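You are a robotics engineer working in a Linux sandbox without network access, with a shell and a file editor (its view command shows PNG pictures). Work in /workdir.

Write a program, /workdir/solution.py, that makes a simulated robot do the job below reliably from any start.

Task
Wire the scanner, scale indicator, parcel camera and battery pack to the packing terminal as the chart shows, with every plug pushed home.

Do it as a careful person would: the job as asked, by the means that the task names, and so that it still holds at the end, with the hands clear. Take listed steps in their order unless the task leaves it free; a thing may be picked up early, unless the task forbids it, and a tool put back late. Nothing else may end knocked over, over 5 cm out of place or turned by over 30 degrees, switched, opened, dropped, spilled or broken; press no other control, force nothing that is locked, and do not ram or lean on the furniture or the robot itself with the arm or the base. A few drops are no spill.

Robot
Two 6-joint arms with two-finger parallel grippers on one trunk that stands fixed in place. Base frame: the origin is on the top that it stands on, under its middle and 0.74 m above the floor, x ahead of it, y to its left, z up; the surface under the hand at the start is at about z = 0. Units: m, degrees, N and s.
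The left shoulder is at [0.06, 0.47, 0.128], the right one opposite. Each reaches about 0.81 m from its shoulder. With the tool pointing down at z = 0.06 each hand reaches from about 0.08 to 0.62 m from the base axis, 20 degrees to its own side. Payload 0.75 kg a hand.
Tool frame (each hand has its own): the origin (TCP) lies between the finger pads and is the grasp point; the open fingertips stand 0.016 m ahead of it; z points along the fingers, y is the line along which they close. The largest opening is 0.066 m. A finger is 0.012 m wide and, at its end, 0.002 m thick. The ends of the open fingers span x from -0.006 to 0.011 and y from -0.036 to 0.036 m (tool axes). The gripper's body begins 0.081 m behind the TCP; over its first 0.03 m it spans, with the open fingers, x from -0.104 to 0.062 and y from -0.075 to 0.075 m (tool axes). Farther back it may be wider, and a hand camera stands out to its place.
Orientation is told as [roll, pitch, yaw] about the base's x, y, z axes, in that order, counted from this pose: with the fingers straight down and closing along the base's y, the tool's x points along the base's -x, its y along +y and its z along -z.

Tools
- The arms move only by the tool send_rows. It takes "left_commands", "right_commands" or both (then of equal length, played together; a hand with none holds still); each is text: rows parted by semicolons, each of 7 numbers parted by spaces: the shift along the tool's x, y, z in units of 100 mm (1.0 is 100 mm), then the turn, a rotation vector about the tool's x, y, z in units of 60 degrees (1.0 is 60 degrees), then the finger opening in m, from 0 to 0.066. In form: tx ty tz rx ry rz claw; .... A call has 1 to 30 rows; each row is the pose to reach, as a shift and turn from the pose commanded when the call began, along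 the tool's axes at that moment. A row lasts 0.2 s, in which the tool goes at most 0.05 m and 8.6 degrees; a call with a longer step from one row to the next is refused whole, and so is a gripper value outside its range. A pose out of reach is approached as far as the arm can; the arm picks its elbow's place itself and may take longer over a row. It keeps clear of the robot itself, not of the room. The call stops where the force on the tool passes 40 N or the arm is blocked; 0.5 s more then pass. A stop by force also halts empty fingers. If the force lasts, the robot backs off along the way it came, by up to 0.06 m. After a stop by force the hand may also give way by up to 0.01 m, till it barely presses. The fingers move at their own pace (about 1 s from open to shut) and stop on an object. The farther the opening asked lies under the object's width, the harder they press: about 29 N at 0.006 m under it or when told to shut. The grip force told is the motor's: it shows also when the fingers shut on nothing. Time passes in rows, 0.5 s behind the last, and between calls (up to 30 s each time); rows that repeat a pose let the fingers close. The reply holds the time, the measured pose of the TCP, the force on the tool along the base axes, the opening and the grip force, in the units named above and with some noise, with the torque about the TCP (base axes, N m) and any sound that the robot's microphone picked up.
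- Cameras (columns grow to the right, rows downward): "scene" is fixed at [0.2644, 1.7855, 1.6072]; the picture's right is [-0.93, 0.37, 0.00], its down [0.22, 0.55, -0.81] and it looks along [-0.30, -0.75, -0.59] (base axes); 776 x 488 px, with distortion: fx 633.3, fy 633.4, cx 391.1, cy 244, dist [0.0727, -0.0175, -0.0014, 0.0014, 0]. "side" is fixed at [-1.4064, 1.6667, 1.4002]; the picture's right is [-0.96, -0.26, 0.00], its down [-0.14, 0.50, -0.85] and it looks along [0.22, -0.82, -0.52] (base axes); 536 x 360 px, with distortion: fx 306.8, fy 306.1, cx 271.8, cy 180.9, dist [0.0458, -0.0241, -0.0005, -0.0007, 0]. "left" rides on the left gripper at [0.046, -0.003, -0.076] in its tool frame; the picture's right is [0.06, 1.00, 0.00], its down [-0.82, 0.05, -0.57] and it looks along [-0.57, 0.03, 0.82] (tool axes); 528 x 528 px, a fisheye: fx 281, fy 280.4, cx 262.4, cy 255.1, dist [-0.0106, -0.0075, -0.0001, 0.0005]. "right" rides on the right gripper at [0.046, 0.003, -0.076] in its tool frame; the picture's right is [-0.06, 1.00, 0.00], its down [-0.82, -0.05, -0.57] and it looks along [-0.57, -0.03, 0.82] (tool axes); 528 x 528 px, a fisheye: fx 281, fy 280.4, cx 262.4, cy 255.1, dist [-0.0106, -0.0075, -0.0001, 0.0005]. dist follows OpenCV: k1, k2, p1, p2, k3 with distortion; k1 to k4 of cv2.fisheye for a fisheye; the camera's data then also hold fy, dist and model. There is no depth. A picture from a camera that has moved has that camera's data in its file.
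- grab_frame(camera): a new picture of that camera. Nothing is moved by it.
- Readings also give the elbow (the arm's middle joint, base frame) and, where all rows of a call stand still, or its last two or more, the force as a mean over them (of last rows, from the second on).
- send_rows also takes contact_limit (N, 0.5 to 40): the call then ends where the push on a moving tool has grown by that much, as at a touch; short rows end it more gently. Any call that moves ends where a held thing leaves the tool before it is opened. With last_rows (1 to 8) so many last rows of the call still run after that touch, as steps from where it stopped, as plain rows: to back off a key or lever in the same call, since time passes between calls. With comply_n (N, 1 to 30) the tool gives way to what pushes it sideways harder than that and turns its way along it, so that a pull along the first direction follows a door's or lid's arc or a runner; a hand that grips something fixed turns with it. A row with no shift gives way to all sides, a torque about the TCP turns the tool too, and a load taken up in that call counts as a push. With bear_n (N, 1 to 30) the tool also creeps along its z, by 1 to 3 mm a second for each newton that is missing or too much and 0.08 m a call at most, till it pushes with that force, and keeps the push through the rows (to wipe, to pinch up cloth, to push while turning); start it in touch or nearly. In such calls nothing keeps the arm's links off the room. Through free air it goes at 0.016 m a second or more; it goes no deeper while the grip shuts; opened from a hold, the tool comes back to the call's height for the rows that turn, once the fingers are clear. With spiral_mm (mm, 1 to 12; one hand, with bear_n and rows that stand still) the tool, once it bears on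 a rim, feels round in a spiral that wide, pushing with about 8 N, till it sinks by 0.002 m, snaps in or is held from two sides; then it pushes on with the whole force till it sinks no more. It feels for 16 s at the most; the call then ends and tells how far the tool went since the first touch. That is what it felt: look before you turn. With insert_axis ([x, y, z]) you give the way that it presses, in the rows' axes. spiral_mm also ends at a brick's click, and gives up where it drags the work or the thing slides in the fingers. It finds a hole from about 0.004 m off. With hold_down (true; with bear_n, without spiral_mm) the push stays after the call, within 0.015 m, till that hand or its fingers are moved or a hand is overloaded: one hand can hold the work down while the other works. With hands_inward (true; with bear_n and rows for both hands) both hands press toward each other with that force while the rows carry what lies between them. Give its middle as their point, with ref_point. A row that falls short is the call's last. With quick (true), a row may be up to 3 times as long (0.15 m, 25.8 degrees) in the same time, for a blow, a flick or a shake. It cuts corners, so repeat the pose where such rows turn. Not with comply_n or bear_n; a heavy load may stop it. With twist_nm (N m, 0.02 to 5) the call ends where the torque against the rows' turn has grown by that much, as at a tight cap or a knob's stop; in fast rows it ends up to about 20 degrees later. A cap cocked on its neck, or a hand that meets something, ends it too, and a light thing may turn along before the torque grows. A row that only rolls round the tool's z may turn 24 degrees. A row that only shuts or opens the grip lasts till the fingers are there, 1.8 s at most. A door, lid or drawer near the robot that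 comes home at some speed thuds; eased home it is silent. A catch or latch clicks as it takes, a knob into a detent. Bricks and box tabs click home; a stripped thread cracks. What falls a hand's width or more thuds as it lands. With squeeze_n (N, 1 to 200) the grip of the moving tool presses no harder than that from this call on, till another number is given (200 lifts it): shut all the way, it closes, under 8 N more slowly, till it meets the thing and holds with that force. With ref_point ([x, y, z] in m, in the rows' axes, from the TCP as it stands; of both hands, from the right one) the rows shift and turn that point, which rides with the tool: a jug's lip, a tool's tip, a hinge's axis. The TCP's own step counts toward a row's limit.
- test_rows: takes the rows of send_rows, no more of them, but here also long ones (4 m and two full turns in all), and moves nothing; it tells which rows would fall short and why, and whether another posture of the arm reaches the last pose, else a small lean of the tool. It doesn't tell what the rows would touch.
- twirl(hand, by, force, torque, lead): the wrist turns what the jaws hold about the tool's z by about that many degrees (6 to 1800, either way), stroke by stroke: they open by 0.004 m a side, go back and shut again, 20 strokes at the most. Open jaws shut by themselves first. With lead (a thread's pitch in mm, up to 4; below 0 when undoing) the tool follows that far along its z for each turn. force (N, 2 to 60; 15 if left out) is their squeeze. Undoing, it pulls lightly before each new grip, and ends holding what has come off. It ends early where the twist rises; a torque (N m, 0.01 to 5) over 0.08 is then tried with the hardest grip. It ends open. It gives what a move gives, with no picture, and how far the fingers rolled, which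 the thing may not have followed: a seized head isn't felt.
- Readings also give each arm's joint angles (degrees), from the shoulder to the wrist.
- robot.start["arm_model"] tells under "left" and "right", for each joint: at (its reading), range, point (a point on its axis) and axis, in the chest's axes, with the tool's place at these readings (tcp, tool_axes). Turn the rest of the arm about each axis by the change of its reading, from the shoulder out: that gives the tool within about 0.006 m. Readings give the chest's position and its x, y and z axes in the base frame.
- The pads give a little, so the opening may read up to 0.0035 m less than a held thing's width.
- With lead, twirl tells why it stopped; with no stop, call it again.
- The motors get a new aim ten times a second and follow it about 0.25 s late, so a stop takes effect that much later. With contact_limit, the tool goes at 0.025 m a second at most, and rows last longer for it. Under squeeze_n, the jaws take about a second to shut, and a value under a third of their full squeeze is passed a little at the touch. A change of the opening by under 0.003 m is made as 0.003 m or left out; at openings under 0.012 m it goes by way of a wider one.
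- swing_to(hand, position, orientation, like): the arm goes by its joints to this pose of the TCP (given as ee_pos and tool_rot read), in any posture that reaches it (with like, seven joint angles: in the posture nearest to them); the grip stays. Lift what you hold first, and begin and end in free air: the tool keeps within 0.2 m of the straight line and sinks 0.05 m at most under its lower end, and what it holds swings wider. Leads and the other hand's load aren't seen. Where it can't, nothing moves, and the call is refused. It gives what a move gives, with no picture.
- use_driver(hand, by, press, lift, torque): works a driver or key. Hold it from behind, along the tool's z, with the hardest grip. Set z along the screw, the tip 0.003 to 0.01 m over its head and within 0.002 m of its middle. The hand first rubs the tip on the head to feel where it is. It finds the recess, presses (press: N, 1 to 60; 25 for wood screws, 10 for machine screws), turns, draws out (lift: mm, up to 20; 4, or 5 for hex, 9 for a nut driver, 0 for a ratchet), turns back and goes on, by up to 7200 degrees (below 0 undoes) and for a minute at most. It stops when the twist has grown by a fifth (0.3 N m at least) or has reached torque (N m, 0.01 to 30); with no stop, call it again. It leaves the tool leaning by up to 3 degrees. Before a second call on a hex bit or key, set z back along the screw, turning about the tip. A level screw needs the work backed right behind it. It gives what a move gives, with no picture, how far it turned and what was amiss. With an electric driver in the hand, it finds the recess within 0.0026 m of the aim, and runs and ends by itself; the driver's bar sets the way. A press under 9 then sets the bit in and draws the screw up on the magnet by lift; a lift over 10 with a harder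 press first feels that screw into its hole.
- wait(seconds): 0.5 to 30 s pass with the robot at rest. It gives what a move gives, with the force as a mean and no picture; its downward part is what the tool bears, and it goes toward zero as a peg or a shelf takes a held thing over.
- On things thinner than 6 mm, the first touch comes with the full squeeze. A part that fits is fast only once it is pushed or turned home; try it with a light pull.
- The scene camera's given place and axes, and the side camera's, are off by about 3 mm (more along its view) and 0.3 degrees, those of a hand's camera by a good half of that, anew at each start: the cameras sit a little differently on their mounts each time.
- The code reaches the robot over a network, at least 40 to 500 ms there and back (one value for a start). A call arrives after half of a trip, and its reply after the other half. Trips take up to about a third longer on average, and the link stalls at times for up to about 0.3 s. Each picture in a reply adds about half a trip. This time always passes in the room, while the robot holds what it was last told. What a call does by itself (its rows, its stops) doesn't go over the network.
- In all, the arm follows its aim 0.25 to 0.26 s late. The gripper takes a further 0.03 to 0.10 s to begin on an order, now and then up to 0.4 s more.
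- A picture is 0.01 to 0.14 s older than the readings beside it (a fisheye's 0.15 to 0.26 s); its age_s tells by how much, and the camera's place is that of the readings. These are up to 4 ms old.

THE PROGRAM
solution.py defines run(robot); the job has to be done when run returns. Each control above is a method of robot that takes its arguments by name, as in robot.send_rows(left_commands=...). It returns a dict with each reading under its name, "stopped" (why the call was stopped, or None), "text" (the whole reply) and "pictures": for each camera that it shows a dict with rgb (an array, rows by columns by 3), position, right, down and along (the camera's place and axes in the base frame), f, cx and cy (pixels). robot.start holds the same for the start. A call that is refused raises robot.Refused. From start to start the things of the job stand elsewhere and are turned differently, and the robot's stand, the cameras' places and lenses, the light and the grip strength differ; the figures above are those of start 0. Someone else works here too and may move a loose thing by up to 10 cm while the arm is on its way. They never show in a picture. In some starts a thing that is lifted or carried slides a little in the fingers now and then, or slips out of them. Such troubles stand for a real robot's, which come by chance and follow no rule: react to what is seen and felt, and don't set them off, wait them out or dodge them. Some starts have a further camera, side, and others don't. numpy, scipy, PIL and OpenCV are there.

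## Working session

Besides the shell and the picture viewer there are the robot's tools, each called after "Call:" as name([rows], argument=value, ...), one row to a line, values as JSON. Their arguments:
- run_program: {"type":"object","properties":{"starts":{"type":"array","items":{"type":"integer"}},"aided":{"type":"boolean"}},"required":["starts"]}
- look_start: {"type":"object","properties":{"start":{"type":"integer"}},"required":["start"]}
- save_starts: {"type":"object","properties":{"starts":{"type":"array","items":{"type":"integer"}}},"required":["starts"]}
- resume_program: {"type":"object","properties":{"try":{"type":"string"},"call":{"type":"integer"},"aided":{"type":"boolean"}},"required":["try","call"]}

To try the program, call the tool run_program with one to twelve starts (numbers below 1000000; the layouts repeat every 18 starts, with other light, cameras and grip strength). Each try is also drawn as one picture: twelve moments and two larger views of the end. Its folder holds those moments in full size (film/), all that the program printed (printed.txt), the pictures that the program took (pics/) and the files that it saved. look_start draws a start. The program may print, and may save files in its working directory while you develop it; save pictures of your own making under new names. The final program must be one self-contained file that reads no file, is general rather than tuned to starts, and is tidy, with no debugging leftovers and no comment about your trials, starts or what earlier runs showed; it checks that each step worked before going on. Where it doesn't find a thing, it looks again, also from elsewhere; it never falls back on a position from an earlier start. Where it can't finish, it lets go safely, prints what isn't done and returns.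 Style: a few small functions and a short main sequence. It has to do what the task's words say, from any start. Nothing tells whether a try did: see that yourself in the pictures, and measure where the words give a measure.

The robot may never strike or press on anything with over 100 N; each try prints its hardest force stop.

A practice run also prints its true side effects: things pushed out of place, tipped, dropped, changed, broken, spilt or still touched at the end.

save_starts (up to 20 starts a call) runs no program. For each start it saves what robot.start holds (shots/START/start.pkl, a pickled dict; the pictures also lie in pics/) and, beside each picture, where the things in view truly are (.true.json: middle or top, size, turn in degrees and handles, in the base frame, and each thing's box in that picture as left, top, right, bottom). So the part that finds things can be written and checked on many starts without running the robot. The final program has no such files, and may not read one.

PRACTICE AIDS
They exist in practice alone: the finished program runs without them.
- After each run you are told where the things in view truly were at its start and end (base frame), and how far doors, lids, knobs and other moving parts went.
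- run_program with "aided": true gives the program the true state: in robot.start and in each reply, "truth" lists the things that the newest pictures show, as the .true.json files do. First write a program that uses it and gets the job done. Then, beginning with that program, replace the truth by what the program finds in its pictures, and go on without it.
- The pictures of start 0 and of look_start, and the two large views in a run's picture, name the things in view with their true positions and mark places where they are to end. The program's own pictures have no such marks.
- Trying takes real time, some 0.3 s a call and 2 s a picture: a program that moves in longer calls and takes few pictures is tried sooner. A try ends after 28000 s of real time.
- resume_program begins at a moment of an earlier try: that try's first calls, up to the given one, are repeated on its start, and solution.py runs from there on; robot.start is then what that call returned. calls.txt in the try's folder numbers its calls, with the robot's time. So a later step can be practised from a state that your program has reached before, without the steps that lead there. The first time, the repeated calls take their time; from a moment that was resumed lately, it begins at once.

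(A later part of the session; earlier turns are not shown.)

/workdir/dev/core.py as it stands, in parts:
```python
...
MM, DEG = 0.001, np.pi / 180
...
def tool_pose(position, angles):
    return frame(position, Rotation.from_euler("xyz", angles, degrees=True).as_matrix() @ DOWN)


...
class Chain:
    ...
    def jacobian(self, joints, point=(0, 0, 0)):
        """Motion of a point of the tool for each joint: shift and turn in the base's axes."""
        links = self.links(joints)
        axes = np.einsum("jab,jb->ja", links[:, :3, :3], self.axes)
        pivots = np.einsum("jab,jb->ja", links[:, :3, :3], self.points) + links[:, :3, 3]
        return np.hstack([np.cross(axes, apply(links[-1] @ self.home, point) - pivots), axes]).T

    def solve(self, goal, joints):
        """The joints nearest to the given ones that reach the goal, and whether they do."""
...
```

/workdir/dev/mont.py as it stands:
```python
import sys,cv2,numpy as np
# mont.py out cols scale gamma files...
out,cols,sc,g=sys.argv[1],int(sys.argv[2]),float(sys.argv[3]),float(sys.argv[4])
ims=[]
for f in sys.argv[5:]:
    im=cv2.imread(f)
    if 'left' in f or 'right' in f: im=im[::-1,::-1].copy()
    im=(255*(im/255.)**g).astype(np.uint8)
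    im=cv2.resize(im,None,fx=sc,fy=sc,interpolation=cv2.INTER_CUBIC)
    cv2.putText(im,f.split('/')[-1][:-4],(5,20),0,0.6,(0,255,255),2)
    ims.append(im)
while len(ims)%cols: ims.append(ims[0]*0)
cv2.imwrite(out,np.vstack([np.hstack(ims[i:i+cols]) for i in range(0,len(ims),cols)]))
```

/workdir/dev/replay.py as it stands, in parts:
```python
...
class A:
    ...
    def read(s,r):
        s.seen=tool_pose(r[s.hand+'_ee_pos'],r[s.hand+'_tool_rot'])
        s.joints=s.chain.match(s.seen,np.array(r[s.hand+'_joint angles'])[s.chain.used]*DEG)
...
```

View /workdir/view/p1.png

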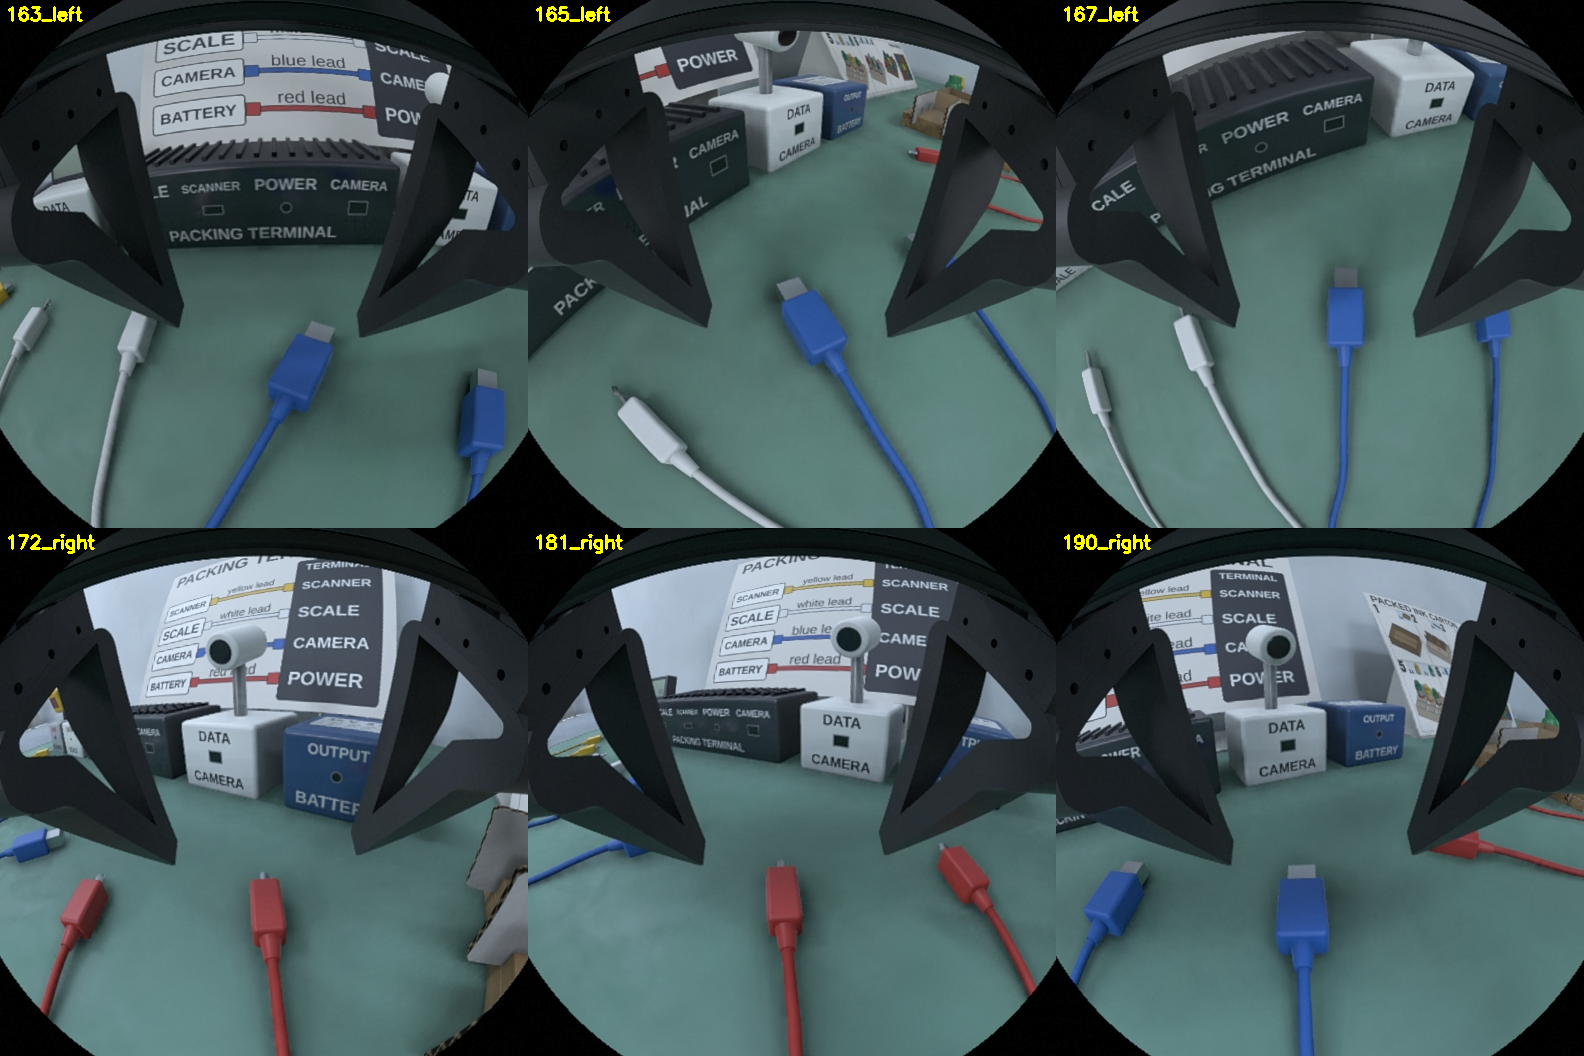

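```bash
cd /workdir; cat > dev/kp.py <<'E'
import sys; sys.path.insert(0,'/workdir/dev')
from replay import *
L=pickle.load(open('runs/004_start0/log.pkl','rb')); st=L[0][2]
print(st['arm_model']['left']['range'], st['arm_model']['left']['point'],st['arm_model']['left']['axis'],st['arm_model']['left']['at'])
arms={h:A(st,h) for h in('left','right')}
X=[];Y=[];G=[]
for n,k,r in L[1:]:
    if 'clock' in r and n=='send_rows':
        h='left' if 'left_commands' in k else 'right'
        a=arms[h]; a.read(r); qc,ok=a.chain.solve(k['cmd'][h],a.joints)
        J=a.chain.jacobian(a.joints); tau=J.T@np.r_[r[h+'_ft_force'],r[h+'_ft_torque']]
        X.append(qc-a.joints);Y.append(tau);G.append(k['tag'])
X=np.array(X);Y=np.array(Y);G=np.array(G)
m=G=='step'
for j in range(6):
    p=np.polyfit(X[m,j],Y[m,j],1); print(j,p,'res',np.std(np.polyval(p,X[m,j])-Y[m,j]),'zero at',-p[1]/p[0]/DEG, 'tau range',Y[m,j].min(),Y[m,j].max())
for x,y in zip(X[~m],Y[~m]): print(x/DEG,y)
E
python dev/kp.py
cat > dev/reach.py <<'E'
import sys; sys.path.insert(0,'/workdir/dev')
from replay import *
st=pickle.load(open('shots/0/start.pkl','rb'))
for pitch in(-25,-32,-40):
  for z,yaw in((0.02,0),(0.02,35),(0.02,-35),(0.043,0)):
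    a=A(st,'left'); print('pitch',pitch,'z',z,'yaw',yaw)
    for x in (0.52,0.46,0.40,0.34,0.28,0.22):
        s=''; q=a.joints
        for y in np.arange(0.56,-0.30,-0.02):
            g=tool_pose([x,y,z],[0,pitch,yaw]); q1,ok=a.chain.solve(g,a.joints)
            mg=np.minimum(q1-a.chain.limits[0],a.chain.limits[1]-q1)/DEG
            sv=np.linalg.svd(a.chain.jacobian(q1)*np.array([1,1,1,.2,.2,.2])[:,None])[1][-1]
            s+=('X' if not ok else str(mg.argmin()+1) if mg.min()<3 else 's' if sv<0.04 else '.')
        print(x,s)
print('     '+''.join('|' if abs(round(y*100))%10==0 else ' ' for y in np.arange(0.56,-0.30,-0.02)))
E
python dev/reach.py
```

```text
[[-175.0, 175.0], [-104.0, 70.0], [0.0, 0.0], [2.0, 178.0], [-175.0, 175.0], [-105.0, 126.0], [-175.0, 175.0]] [[0.06, 0.47, -0.048], [0.06, 0.47, 0.0], [0.06, 0.47, 0.0], [0.1048, 0.4178, 0.298], [0.2314, 0.2704, 0.3457], [0.2947, 0.1967, 0.3695], [0.2934, 0.1982, 0.2648]] [[0.0, 0.0, -1.0], [0.7587, 0.6515, 0.0], [0.0, 0.0, 0.0], [0.7587, 0.6515, 0.0], [-0.6327, 0.7368, -0.2383], [0.7587, 0.6515, -0.0001], [0.0118, -0.0136, 0.9998]] [49.35, 1.78, 0.0, 74.43, 0.01, 104.82, 49.0]
0 [ 126.6     0.07] res 0.4835808483022098 zero at -0.03269072690901736 tau range -1.1065346870343944 1.1600860802754263
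1 [-33.24  -0.22] res 0.36661148006061284 zero at -0.3780906907754426 tau range -0.9912164660135607 1.231747056758423
2 [-354.55   -3.41] res 1.058710767473864 zero at -0.5514012318516555 tau range -2.8337828177392996 3.2432516933678244
3 [-86.87  -0.24] res 0.33160262064163587 zero at -0.16141404254115785 tau range -0.6039361832511868 0.8476263276043212
4 [-286.67    0.19] res 1.025102526463906 zero at 0.03768652950784886 tau range -2.2314714875110266 1.8903650306939943
5 [-21.98  -0.01] res 0.09260922839087406 zero at -0.03585932611844757 tau range -0.2096919771472084 0.17392550407125518
[ 0.3   0.23 -1.63 -0.63  0.13  0.33] [-1.24  0.36  3.12  0.39  2.02 -0.09]
[-0.28 -0.29 -0.3  -0.67 -0.56 -0.09] [-0.29 -0.82  0.68  0.25  0.84  0.15]
[-0.09 -1.04 -0.63 -0.17  0.07 -0.17] [ 0.34  0.08  0.07  0.11 -0.06  0.  ]
[-0.27 -1.03 -0.27  0.02  0.18 -0.08] [ 1.15 -0.53 -1.71 -0.23 -0.94 -0.12]
[ 0.16 -1.21 -0.82 -0.08 -0.04  0.04] [-0.13  1.3   0.6   0.15 -0.22 -0.04]
[-0.29 -1.19 -1.01 -0.39 -0.26  0.25] [-0.01  1.58  1.91  0.47  0.62 -0.07]
[-0.01 -1.06 -0.52 -0.21  0.08  0.07] [ 0.06 -0.06 -1.23 -0.28 -0.77 -0.03]
[-0.37 -1.03 -0.15  0.33  0.03 -0.57] [ 0.42 -0.39 -1.72 -0.34 -1.01  0.03]
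[-0.13 -0.77 -0.5  -0.33 -0.05 -0.06] [-0.04  0.01  0.63  0.22  0.32  0.07]
[-0.34 -0.45 -0.81 -0.06 -0.   -0.01] [-1.05  0.21  2.73  0.41  1.67 -0.06]
[ 0.06 -0.94 -0.64 -0.2   0.22 -0.07] [ 0.09  0.18  0.24  0.1   0.15 -0.  ]
[ 0.14 -1.48 -0.62 -0.53 -0.12  0.48] [ 0.33  1.26  0.24  0.14 -0.34 -0.08]
[-0.1  -0.92 -0.71  0.03  0.36 -0.13] [ 0.67  0.11 -1.85 -0.22 -1.21 -0.  ]
[ 0.23 -1.22 -0.65 -0.16  0.   -0.58] [-0.26  1.3   1.07  0.33  0.08  0.11]
[ 0.04 -0.75 -0.6  -0.27  0.01 -0.17] [ 0.08 -0.47 -0.54  0.03 -0.15  0.1 ]
[ 0.1  -0.56 -0.98 -0.04 -0.25 -0.34] [-0.87  0.21  2.58  0.42  1.72  0.1 ]
[ 0.03 -0.87 -0.6  -0.22 -0.01  0.06] [-0.49  0.27  0.11 -0.14  0.02 -0.05]
[ 0.16 -1.53 -0.39 -0.03  0.1  -0.31] [ 0.37  1.19 -0.72 -0.01 -1.11  0.04]
[-0.09 -0.65 -0.59  0.8   0.13 -0.43] [ 0.02  0.42 -2.06  0.07 -1.01  0.08]
[ 0.25  0.09 -1.18  0.08  0.32  0.64] [-0.41  0.58  2.81 -0.12  1.42 -0.2 ]
[-0.25 -0.2  -0.9   0.05 -0.01 -0.38] [ 0.46  0.38  2.5   0.13  1.36  0.08]
[ 0.1  -0.11 -1.17 -0.02  0.57  0.61] [ 0.3   0.4   2.92 -0.01  1.64 -0.13]
[ 0.28 -0.14 -0.09 -0.89  0.03  1.01] [ 0.03 -1.32 -1.1  -0.31 -0.12 -0.08]
[-0.28 -0.08 -1.2   0.26  0.3   0.28] [ 0.03  0.26  2.56  0.28  1.35 -0.18]
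[-0.4  -1.16 -0.66  0.62  0.15 -0.9 ] [ 0.13  0.97 -0.66  0.12 -0.89  0.09]
[-0.23 -0.18 -1.12  0.51  0.43  0.47] [ 0.48  0.6   2.88 -0.14  1.59 -0.14]
[ 0.23 -0.48 -1.05 -0.68  0.1   0.43] [-1.15 -0.27  2.39  0.02  1.69 -0.09]
[-0.31 -0.43 -1.02  0.02  0.09  0.39] [-0.06  0.71  3.28  0.29  1.99 -0.17]
[-0.14 -0.83 -1.34  0.06  0.39 -0.48] [ 0.21  1.47  2.47  0.14  1.13  0.08]
[-0.28  0.   -1.87  0.44  0.67  0.65] [ 0.24  1.29  3.93 -0.15  2.74 -0.11]
[-0.7  -0.24  0.03  0.95 -0.56 -1.35] [ 0.82 -0.45 -1.16  0.13 -0.5   0.04]
[-0.47 -0.1  -1.14  0.45  0.22 -0.76] [ 0.79  0.77  3.36  0.09  1.67  0.02]
[ 0.26 -0.29 -0.92  0.09 -0.13  0.24] [-0.8   1.    3.71 -0.09  1.87 -0.03]
[-0.33 -0.27 -1.12  0.09  0.35 -0.31] [ 0.09  0.49  3.08 -0.    1.79  0.09]
[ 0.04 -1.25  0.35 -1.01 -0.96  0.63] [-0.14  0.49 -2.62 -0.34 -1.26 -0.03]
[-0.25 -0.19 -1.1   0.34  0.2  -0.31] [ 0.72  0.58  2.96  0.2   1.48  0.03]
[ 0.27 -0.39 -0.96  0.17  0.25  0.47] [-0.4   0.86  3.44 -0.04  1.84 -0.11]
[-0.42 -0.3  -0.97  0.17  0.22 -0.37] [ 0.25  0.69  3.22 -0.    1.87  0.09]
[ 0.17 -0.37 -1.39 -0.46  0.55  0.36] [-1.53  0.5   3.57  0.32  2.51 -0.1 ]
[-0.32 -1.87 -0.01  0.12 -0.07 -0.4 ] [ 0.81  0.01 -3.66 -0.26 -2.55  0.06]
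[-0.25 -0.47 -1.06  0.09  0.16  0.5 ] [-0.14  1.13  3.79  0.11  2.43 -0.11]
[-0.26 -1.76 -0.34  0.4   0.43 -0.52] [-0.25 -0.01 -3.34  0.13 -2.69  0.05]
pitch -25 z 0.02 yaw 0
0.52 ...........................s2XXXXXXXXXXXXXXX
0.46 sssssssssss..................s2XXXXXXXXXXXXX
0.4 sssssssssssss..................sXXXXXXXXXXXX
0.34 sssssssssssss...................sXXXXXXXXXXX
0.28 ssssssssssss.....................sXXXXXXXXXX
0.22 sssssssssss.......................sXXXXXXXXX
pitch -25 z 0.02 yaw 35
0.52 ........................sXXXXXXXXXXXXXXXXXXX
0.46 ...........................sXXXXXXXXXXXXXXXX
0.4 sss.........................sXXXXXXXXXXXXXXX
0.34 ssss..........................sXXXXXXXXXXXXX
0.28 sssss..........................sXXXXXXXXXXXX
0.22 sssss..........................sXXXXXXXXXXXX
pitch -25 z 0.02 yaw -35
0.52 .............................sXXXXXXXXXXXXXX
0.46 ...............................s2XXXXXXXXXXX
0.4 .......ssssssssssss..............sXXXXXXXXXX
0.34 ......sssssssssssssss..............2XXXXXXXX
0.28 .....ssssssssssssssss...............2XXXXXXX
0.22 .....sssssssssssssss................sXXXXXXX
pitch -25 z 0.043 yaw 0
0.52 ...........................sXXXXXXXXXXXXXXXX
0.46 .............................sXXXXXXXXXXXXXX
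0.4 ssssssssss.....................sXXXXXXXXXXXX
0.34 sssssssssss.....................sXXXXXXXXXXX
0.28 ssssssssss.......................sXXXXXXXXXX
0.22 ssssssssss........................sXXXXXXXXX
pitch -32 z 0.02 yaw 0
0.52 ssssssssssssss..............sXXXXXXXXXXXXXXX
0.46 sssssssssssssss...............sXXXXXXXXXXXXX
0.4 sssssssssssssss.................sXXXXXXXXXXX
0.34 sssssssssssssss..................sXXXXXXXXXX
0.28 sssssssssssss.....................2XXXXXXXXX
0.22 ssss33ssss........................sXXXXXXXXX
pitch -32 z 0.02 yaw 35
0.52 s.......................s2XXXXXXXXXXXXXXXXXX
0.46 ssss.......................sXXXXXXXXXXXXXXXX
0.4 sssss.......................sXXXXXXXXXXXXXXX
0.34 sssss.........................2XXXXXXXXXXXXX
0.28 sssss.........................sXXXXXXXXXXXXX
0.22 sssss..........................sXXXXXXXXXXXX
pitch -32 z 0.02 yaw -35
0.52 .........ssssssssss............2XXXXXXXXXXXX
0.46 ......sssssssssssssssss..........sXXXXXXXXXX
0.4 .....ssssssssssssssssssss.........sXXXXXXXXX
0.34 .....ssssssssssssssssssss...........2XXXXXXX
0.28 .....ssssssssssssssssssss...........sXXXXXXX
0.22 .....ssssssssssssssssss..............sXXXXXX
pitch -32 z 0.043 yaw 0
0.52 ssssssssssss................sXXXXXXXXXXXXXXX
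0.46 ssssssssssssss................sXXXXXXXXXXXXX
0.4 ssssssssssssss..................sXXXXXXXXXXX
0.34 sssssssssssss....................sXXXXXXXXXX
0.28 sssssssssss......................sXXXXXXXXXX
0.22 ssssssssss........................sXXXXXXXXX
pitch -40 z 0.02 yaw 0
0.52 sssssssssssssssss............sXXXXXXXXXXXXXX
0.46 sssssssssssssssss..............sXXXXXXXXXXXX
0.4 ssssssssssssssss................sXXXXXXXXXXX
0.34 ssssssssssssss...................sXXXXXXXXXX
0.28 ssssssssssss......................sXXXXXXXXX
0.22 ss333333ss........................sXXXXXXXXX
pitch -40 z 0.02 yaw 35
0.52 ssss.....................2XXXXXXXXXXXXXXXXXX
0.46 ssss.......................2XXXXXXXXXXXXXXXX
0.4 sssss.......................sXXXXXXXXXXXXXXX
0.34 sssss........................sXXXXXXXXXXXXXX
0.28 ssss..........................sXXXXXXXXXXXXX
0.22 3333s..........................XXXXXXXXXXXXX
pitch -40 z 0.02 yaw -35
0.52 ......sssssssssssssssssssss.....sXXXXXXXXXXX
0.46 ......ssssssssssssssssssssss......sXXXXXXXXX
0.4 .....ssssssssssssssssssssssss.......2XXXXXXX
0.34 .....ssssssssssssssssssssssss........2XXXXXX
0.28 ......ssssssssssssssssssssss.........sXXXXXX
0.22 .....s33333ssssssssssssss.............2XXXXX
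pitch -40 z 0.043 yaw 0
0.52 ssssssssssssssss.............sXXXXXXXXXXXXXX
0.46 ssssssssssssssss...............sXXXXXXXXXXXX
0.4 sssssssssssssss.................sXXXXXXXXXXX
0.34 sssssssssssss....................sXXXXXXXXXX
0.28 sssssssssss.......................sXXXXXXXXX
0.22 .ss3333ss.........................sXXXXXXXXX
        |    |    |    |    |    |    |    |    |
```

```bash
cd /workdir; cat > dev/kp.py <<'E'
import sys; sys.path.insert(0,'/workdir/dev')
from replay import *
L=pickle.load(open('runs/004_start0/log.pkl','rb')); st=L[0][2]
arms={h:A(st,h) for h in('left','right')}
rows=[]
for n,k,r in L[1:]:
    if 'clock' in r and n=='send_rows':
        h='left' if 'left_commands' in k else 'right'
        a=arms[h]; a.read(r); qc,ok=a.chain.solve(k['cmd'][h],a.joints)
        rows.append((k['tag'],h,qc-a.joints,a.chain.jacobian(a.joints),np.r_[r[h+'_ft_force'],r[h+'_ft_torque']],a.joints,r))
S=[x for x in rows if x[0] in('step','dither','pre')]
X=np.array([x[2] for x in S]); W=np.array([x[4] for x in S])
Am=np.c_[X/DEG,np.ones(len(X))]
c=np.linalg.lstsq(Am,W,rcond=None)[0]; print(c.T); print((Am@c-W).std(0))
J=S[0][3]; print('Jinv^T');print(np.linalg.inv(J).T); print(J)
print(J.T@c[:6].T)
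print(S[0][6]['text'])
E
python dev/kp.py
```

```text
[[ 2.02 -2.62  3.24  2.94  2.6   1.05 -0.12]
 [-0.45  5.89 -7.16 -2.34 -6.81 -2.05  1.16]
 [-1.41  4.17  2.04  0.96  0.52  0.27  4.58]
 [-0.16 -0.04 -0.09  0.07 -0.05  0.16 -0.08]
 [-0.16 -0.   -0.1  -0.    0.07  0.06 -0.06]
 [-0.15 -0.01 -0.11 -0.23 -0.1  -0.2  -0.13]]
[ 0.9   1.52  0.51  0.06  0.04  0.06]
Jinv^T
[[-2.15  1.16 -1.9   0.35 -0.64 -2.38]
 [-0.97 -2.57  4.21 -0.83 -1.79  0.55]
 [-0.   -1.67 -1.14  1.39  2.13 -2.3 ]
 [ 0.16  0.43 -0.69  0.11  1.12 -0.63]
 [-0.36  0.   -0.44  1.47  0.14 -1.43]
 [ 0.1   0.29 -0.48  0.1   0.76  0.75]]
[[-0.38 -0.02 -0.13 -0.13 -0.   -0.  ]
 [-0.29  0.06  0.29 -0.    0.2   0.  ]
 [-0.   -0.47 -0.3  -0.09  0.   -0.  ]
 [ 0.    0.91  0.91 -0.35  0.83 -0.56]
 [ 0.    0.41  0.41  0.78  0.01 -0.02]
 [-1.    0.    0.    0.51  0.56  0.83]]
[[-0.5  -0.67  0.91 -0.22  1.05  0.38]
 [ 0.37 -1.6  -1.55 -0.59 -0.7  -0.1 ]
 [-0.18  0.75 -3.23 -1.29 -2.49 -0.65]
 [-0.28 -0.03 -0.7  -0.61 -0.36 -0.27]
 [-0.31  1.15 -1.57 -0.55 -1.46 -0.39]
 [-0.03  0.01 -0.04 -0.23 -0.06 -0.25]]
clock: 5.4
left_ee_pos: [0.346, 0.0869, 0.067]
left_tool_rot: [1.2, -34.1, -0.5]
left_ft_force: [-1.9, 6.1, 1.4]
left_ft_torque: [-0.04, 0.08, -0.1]
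left_width: 0.0176
left_finger_force: 0.0
left_joint angles: [65.7, 21.5, 0.0, 99.0, -40.6, 52.6, 89.0]
left_elbow: [0.1281, 0.3188, 0.385]
right_ee_pos: [0.3005, -0.3287, 0.2445]
right_tool_rot: [-0.6, 1.1, 0.2]
right_ft_force: [6.0, 3.9, 3.8]
right_ft_torque: [-0.04, 0.12, -0.11]
right_width: 0.0659
right_finger_force: 0.2
right_joint angles: [30.5, -14.2, 0.0, 102.2, 0.0, 93.4, 30.2]
right_elbow: [0.0459, -0.4781, 0.433]
left joints allow a turn about the tool's z of: [260.0, -80.0]
chest position: [0.0001, 0.0001, 0.1279]
chest axes: [[1.0, 0.0, 0.0], [0.0, 1.0, 0.0], [0.0, 0.0, 1.0]]
```

```bash
cd /workdir; cat > dev/kp.py <<'E'
import sys; sys.path.insert(0,'/workdir/dev')
from replay import *
rows=[]
for f in ('runs/004_start0/log.pkl',):
  L=pickle.load(open(f,'rb')); st=L[0][2]
  arms={h:A(st,h) for h in('left','right')}
  for n,k,r in L[1:]:
    if 'clock' in r and n=='send_rows':
        h='left' if 'left_commands' in k else 'right'
        a=arms[h]; a.read(r); qc,ok=a.chain.solve(k['cmd'][h],a.joints)
        rows.append((k['tag'],h,qc-a.joints,a.chain.jacobian(a.joints),np.r_[r[h+'_ft_force'],r[h+'_ft_torque']],a.chain.jacobian(a.joints,(0,0,-.12))))
def damp(J,l): 
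    return np.linalg.solve(J@J.T+np.diag([0,0,0,l,l,l]),J)
for name,M in [('inv',lambda J:np.linalg.inv(J).T[:3]),('pinv',lambda J:np.linalg.pinv(J[:3].T)),('3',lambda J:np.c_[np.linalg.inv(J[:3,:3]).T,np.zeros((3,3))])]+[(f'd{l}',lambda J,l=l:damp(J,l)[:3]) for l in (.01,.1,.3,1,3,10)]:
    A_=[];b=[]
    for tag,h,s,J,W,J2 in rows:
        m=M(J); A_.append(np.c_[-m*s, m[:,1]*J[2,1], m[:,2]*J[2,2], m[:,3]*J2[2,3],m[:,4]*J2[2,4]]); b.append(W[:3])
    A_=np.vstack(A_); b=np.hstack(b); c=np.linalg.lstsq(A_,b,rcond=None)[0]; print(name,c,(A_@c-b).reshape(-1,3).std(0))
E
python dev/kp.py
```

```text
inv [ 68.78 162.7   94.23 -11.98 -73.97   6.37   4.21   1.56 -18.45   5.58] [ 1.69  2.39  1.02]
pinv [    21.07     97.21    369.24     26.05    293.83 -61603.61      2.85     11.03     18.53     58.07] [ 1.78  2.36  1.34]
3 [  31.42   95.91  178.64    0.      0.      0.      2.22    5.28    0.      0.  ] [ 1.88  3.29  1.94]
d0.01 [ 65.52 163.1   97.61 -19.5  -70.34   9.65   4.27   1.77 -18.49   6.99] [ 1.69  2.4   1.02]
d0.1 [ 45.72 164.14 125.15 -60.29 -39.02  22.48   4.69   3.41 -13.88  18.75] [ 1.72  2.53  1.  ]
d0.3 [ 22.15 158.18 168.89  -2.06  38.94  42.06   4.76   5.32  -4.26  35.2 ] [ 1.61  2.75  1.13]
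d1 [ -4.64 133.58 254.17  34.46 222.18 100.     4.25   8.32   1.15  56.51] [ 1.47  2.48  1.54]
d3 [   0.76  113.22  320.52   39.32  274.66  174.52    3.52   10.07    8.07   57.5 ] [ 1.64  2.31  1.45]
d10 [   5.92  104.05  351.34   42.64  278.59  403.63    3.12   10.68   14.88   56.14] [ 1.77  2.32  1.35]
```

```bash
cd /workdir; cat > dev/crop.py <<'E'
import sys,cv2,numpy as np
# crop.py out scale half file:x:y ... (x,y in the rotated picture)
out,sc,half=sys.argv[1],int(sys.argv[2]),int(sys.argv[3]); ims=[]
for a in sys.argv[4:]:
    f,x,y=a.split(':'); x,y=int(x),int(y); im=cv2.imread(f)[::-1,::-1]
    im=cv2.copyMakeBorder(im,half,half,half,half,0)[y:y+2*half,x:x+2*half]
    ims.append(cv2.resize((255*(im/255.)**.8).astype(np.uint8),None,fx=sc,fy=sc,interpolation=cv2.INTER_CUBIC))
while len(ims)%3: ims.append(ims[0]*0)
cv2.imwrite(out,np.vstack([np.hstack(ims[i:i+3]) for i in range(0,len(ims),3)]))
E
P=runs/004_start0/pics; python dev/mont.py view/p1.png 4 0.75 0.8 $P/{142,144,147,149,151,154,156,158}_left.png; python dev/crop.py view/p2.png 4 65 $P/165_left.png:285:330 $P/165_left.png:125:430 $P/190_right.png:245:385 $P/181_right.png:255:385 $P/181_right.png:440:355 $P/167_left.png:290:315
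```

```text
(no output)
```

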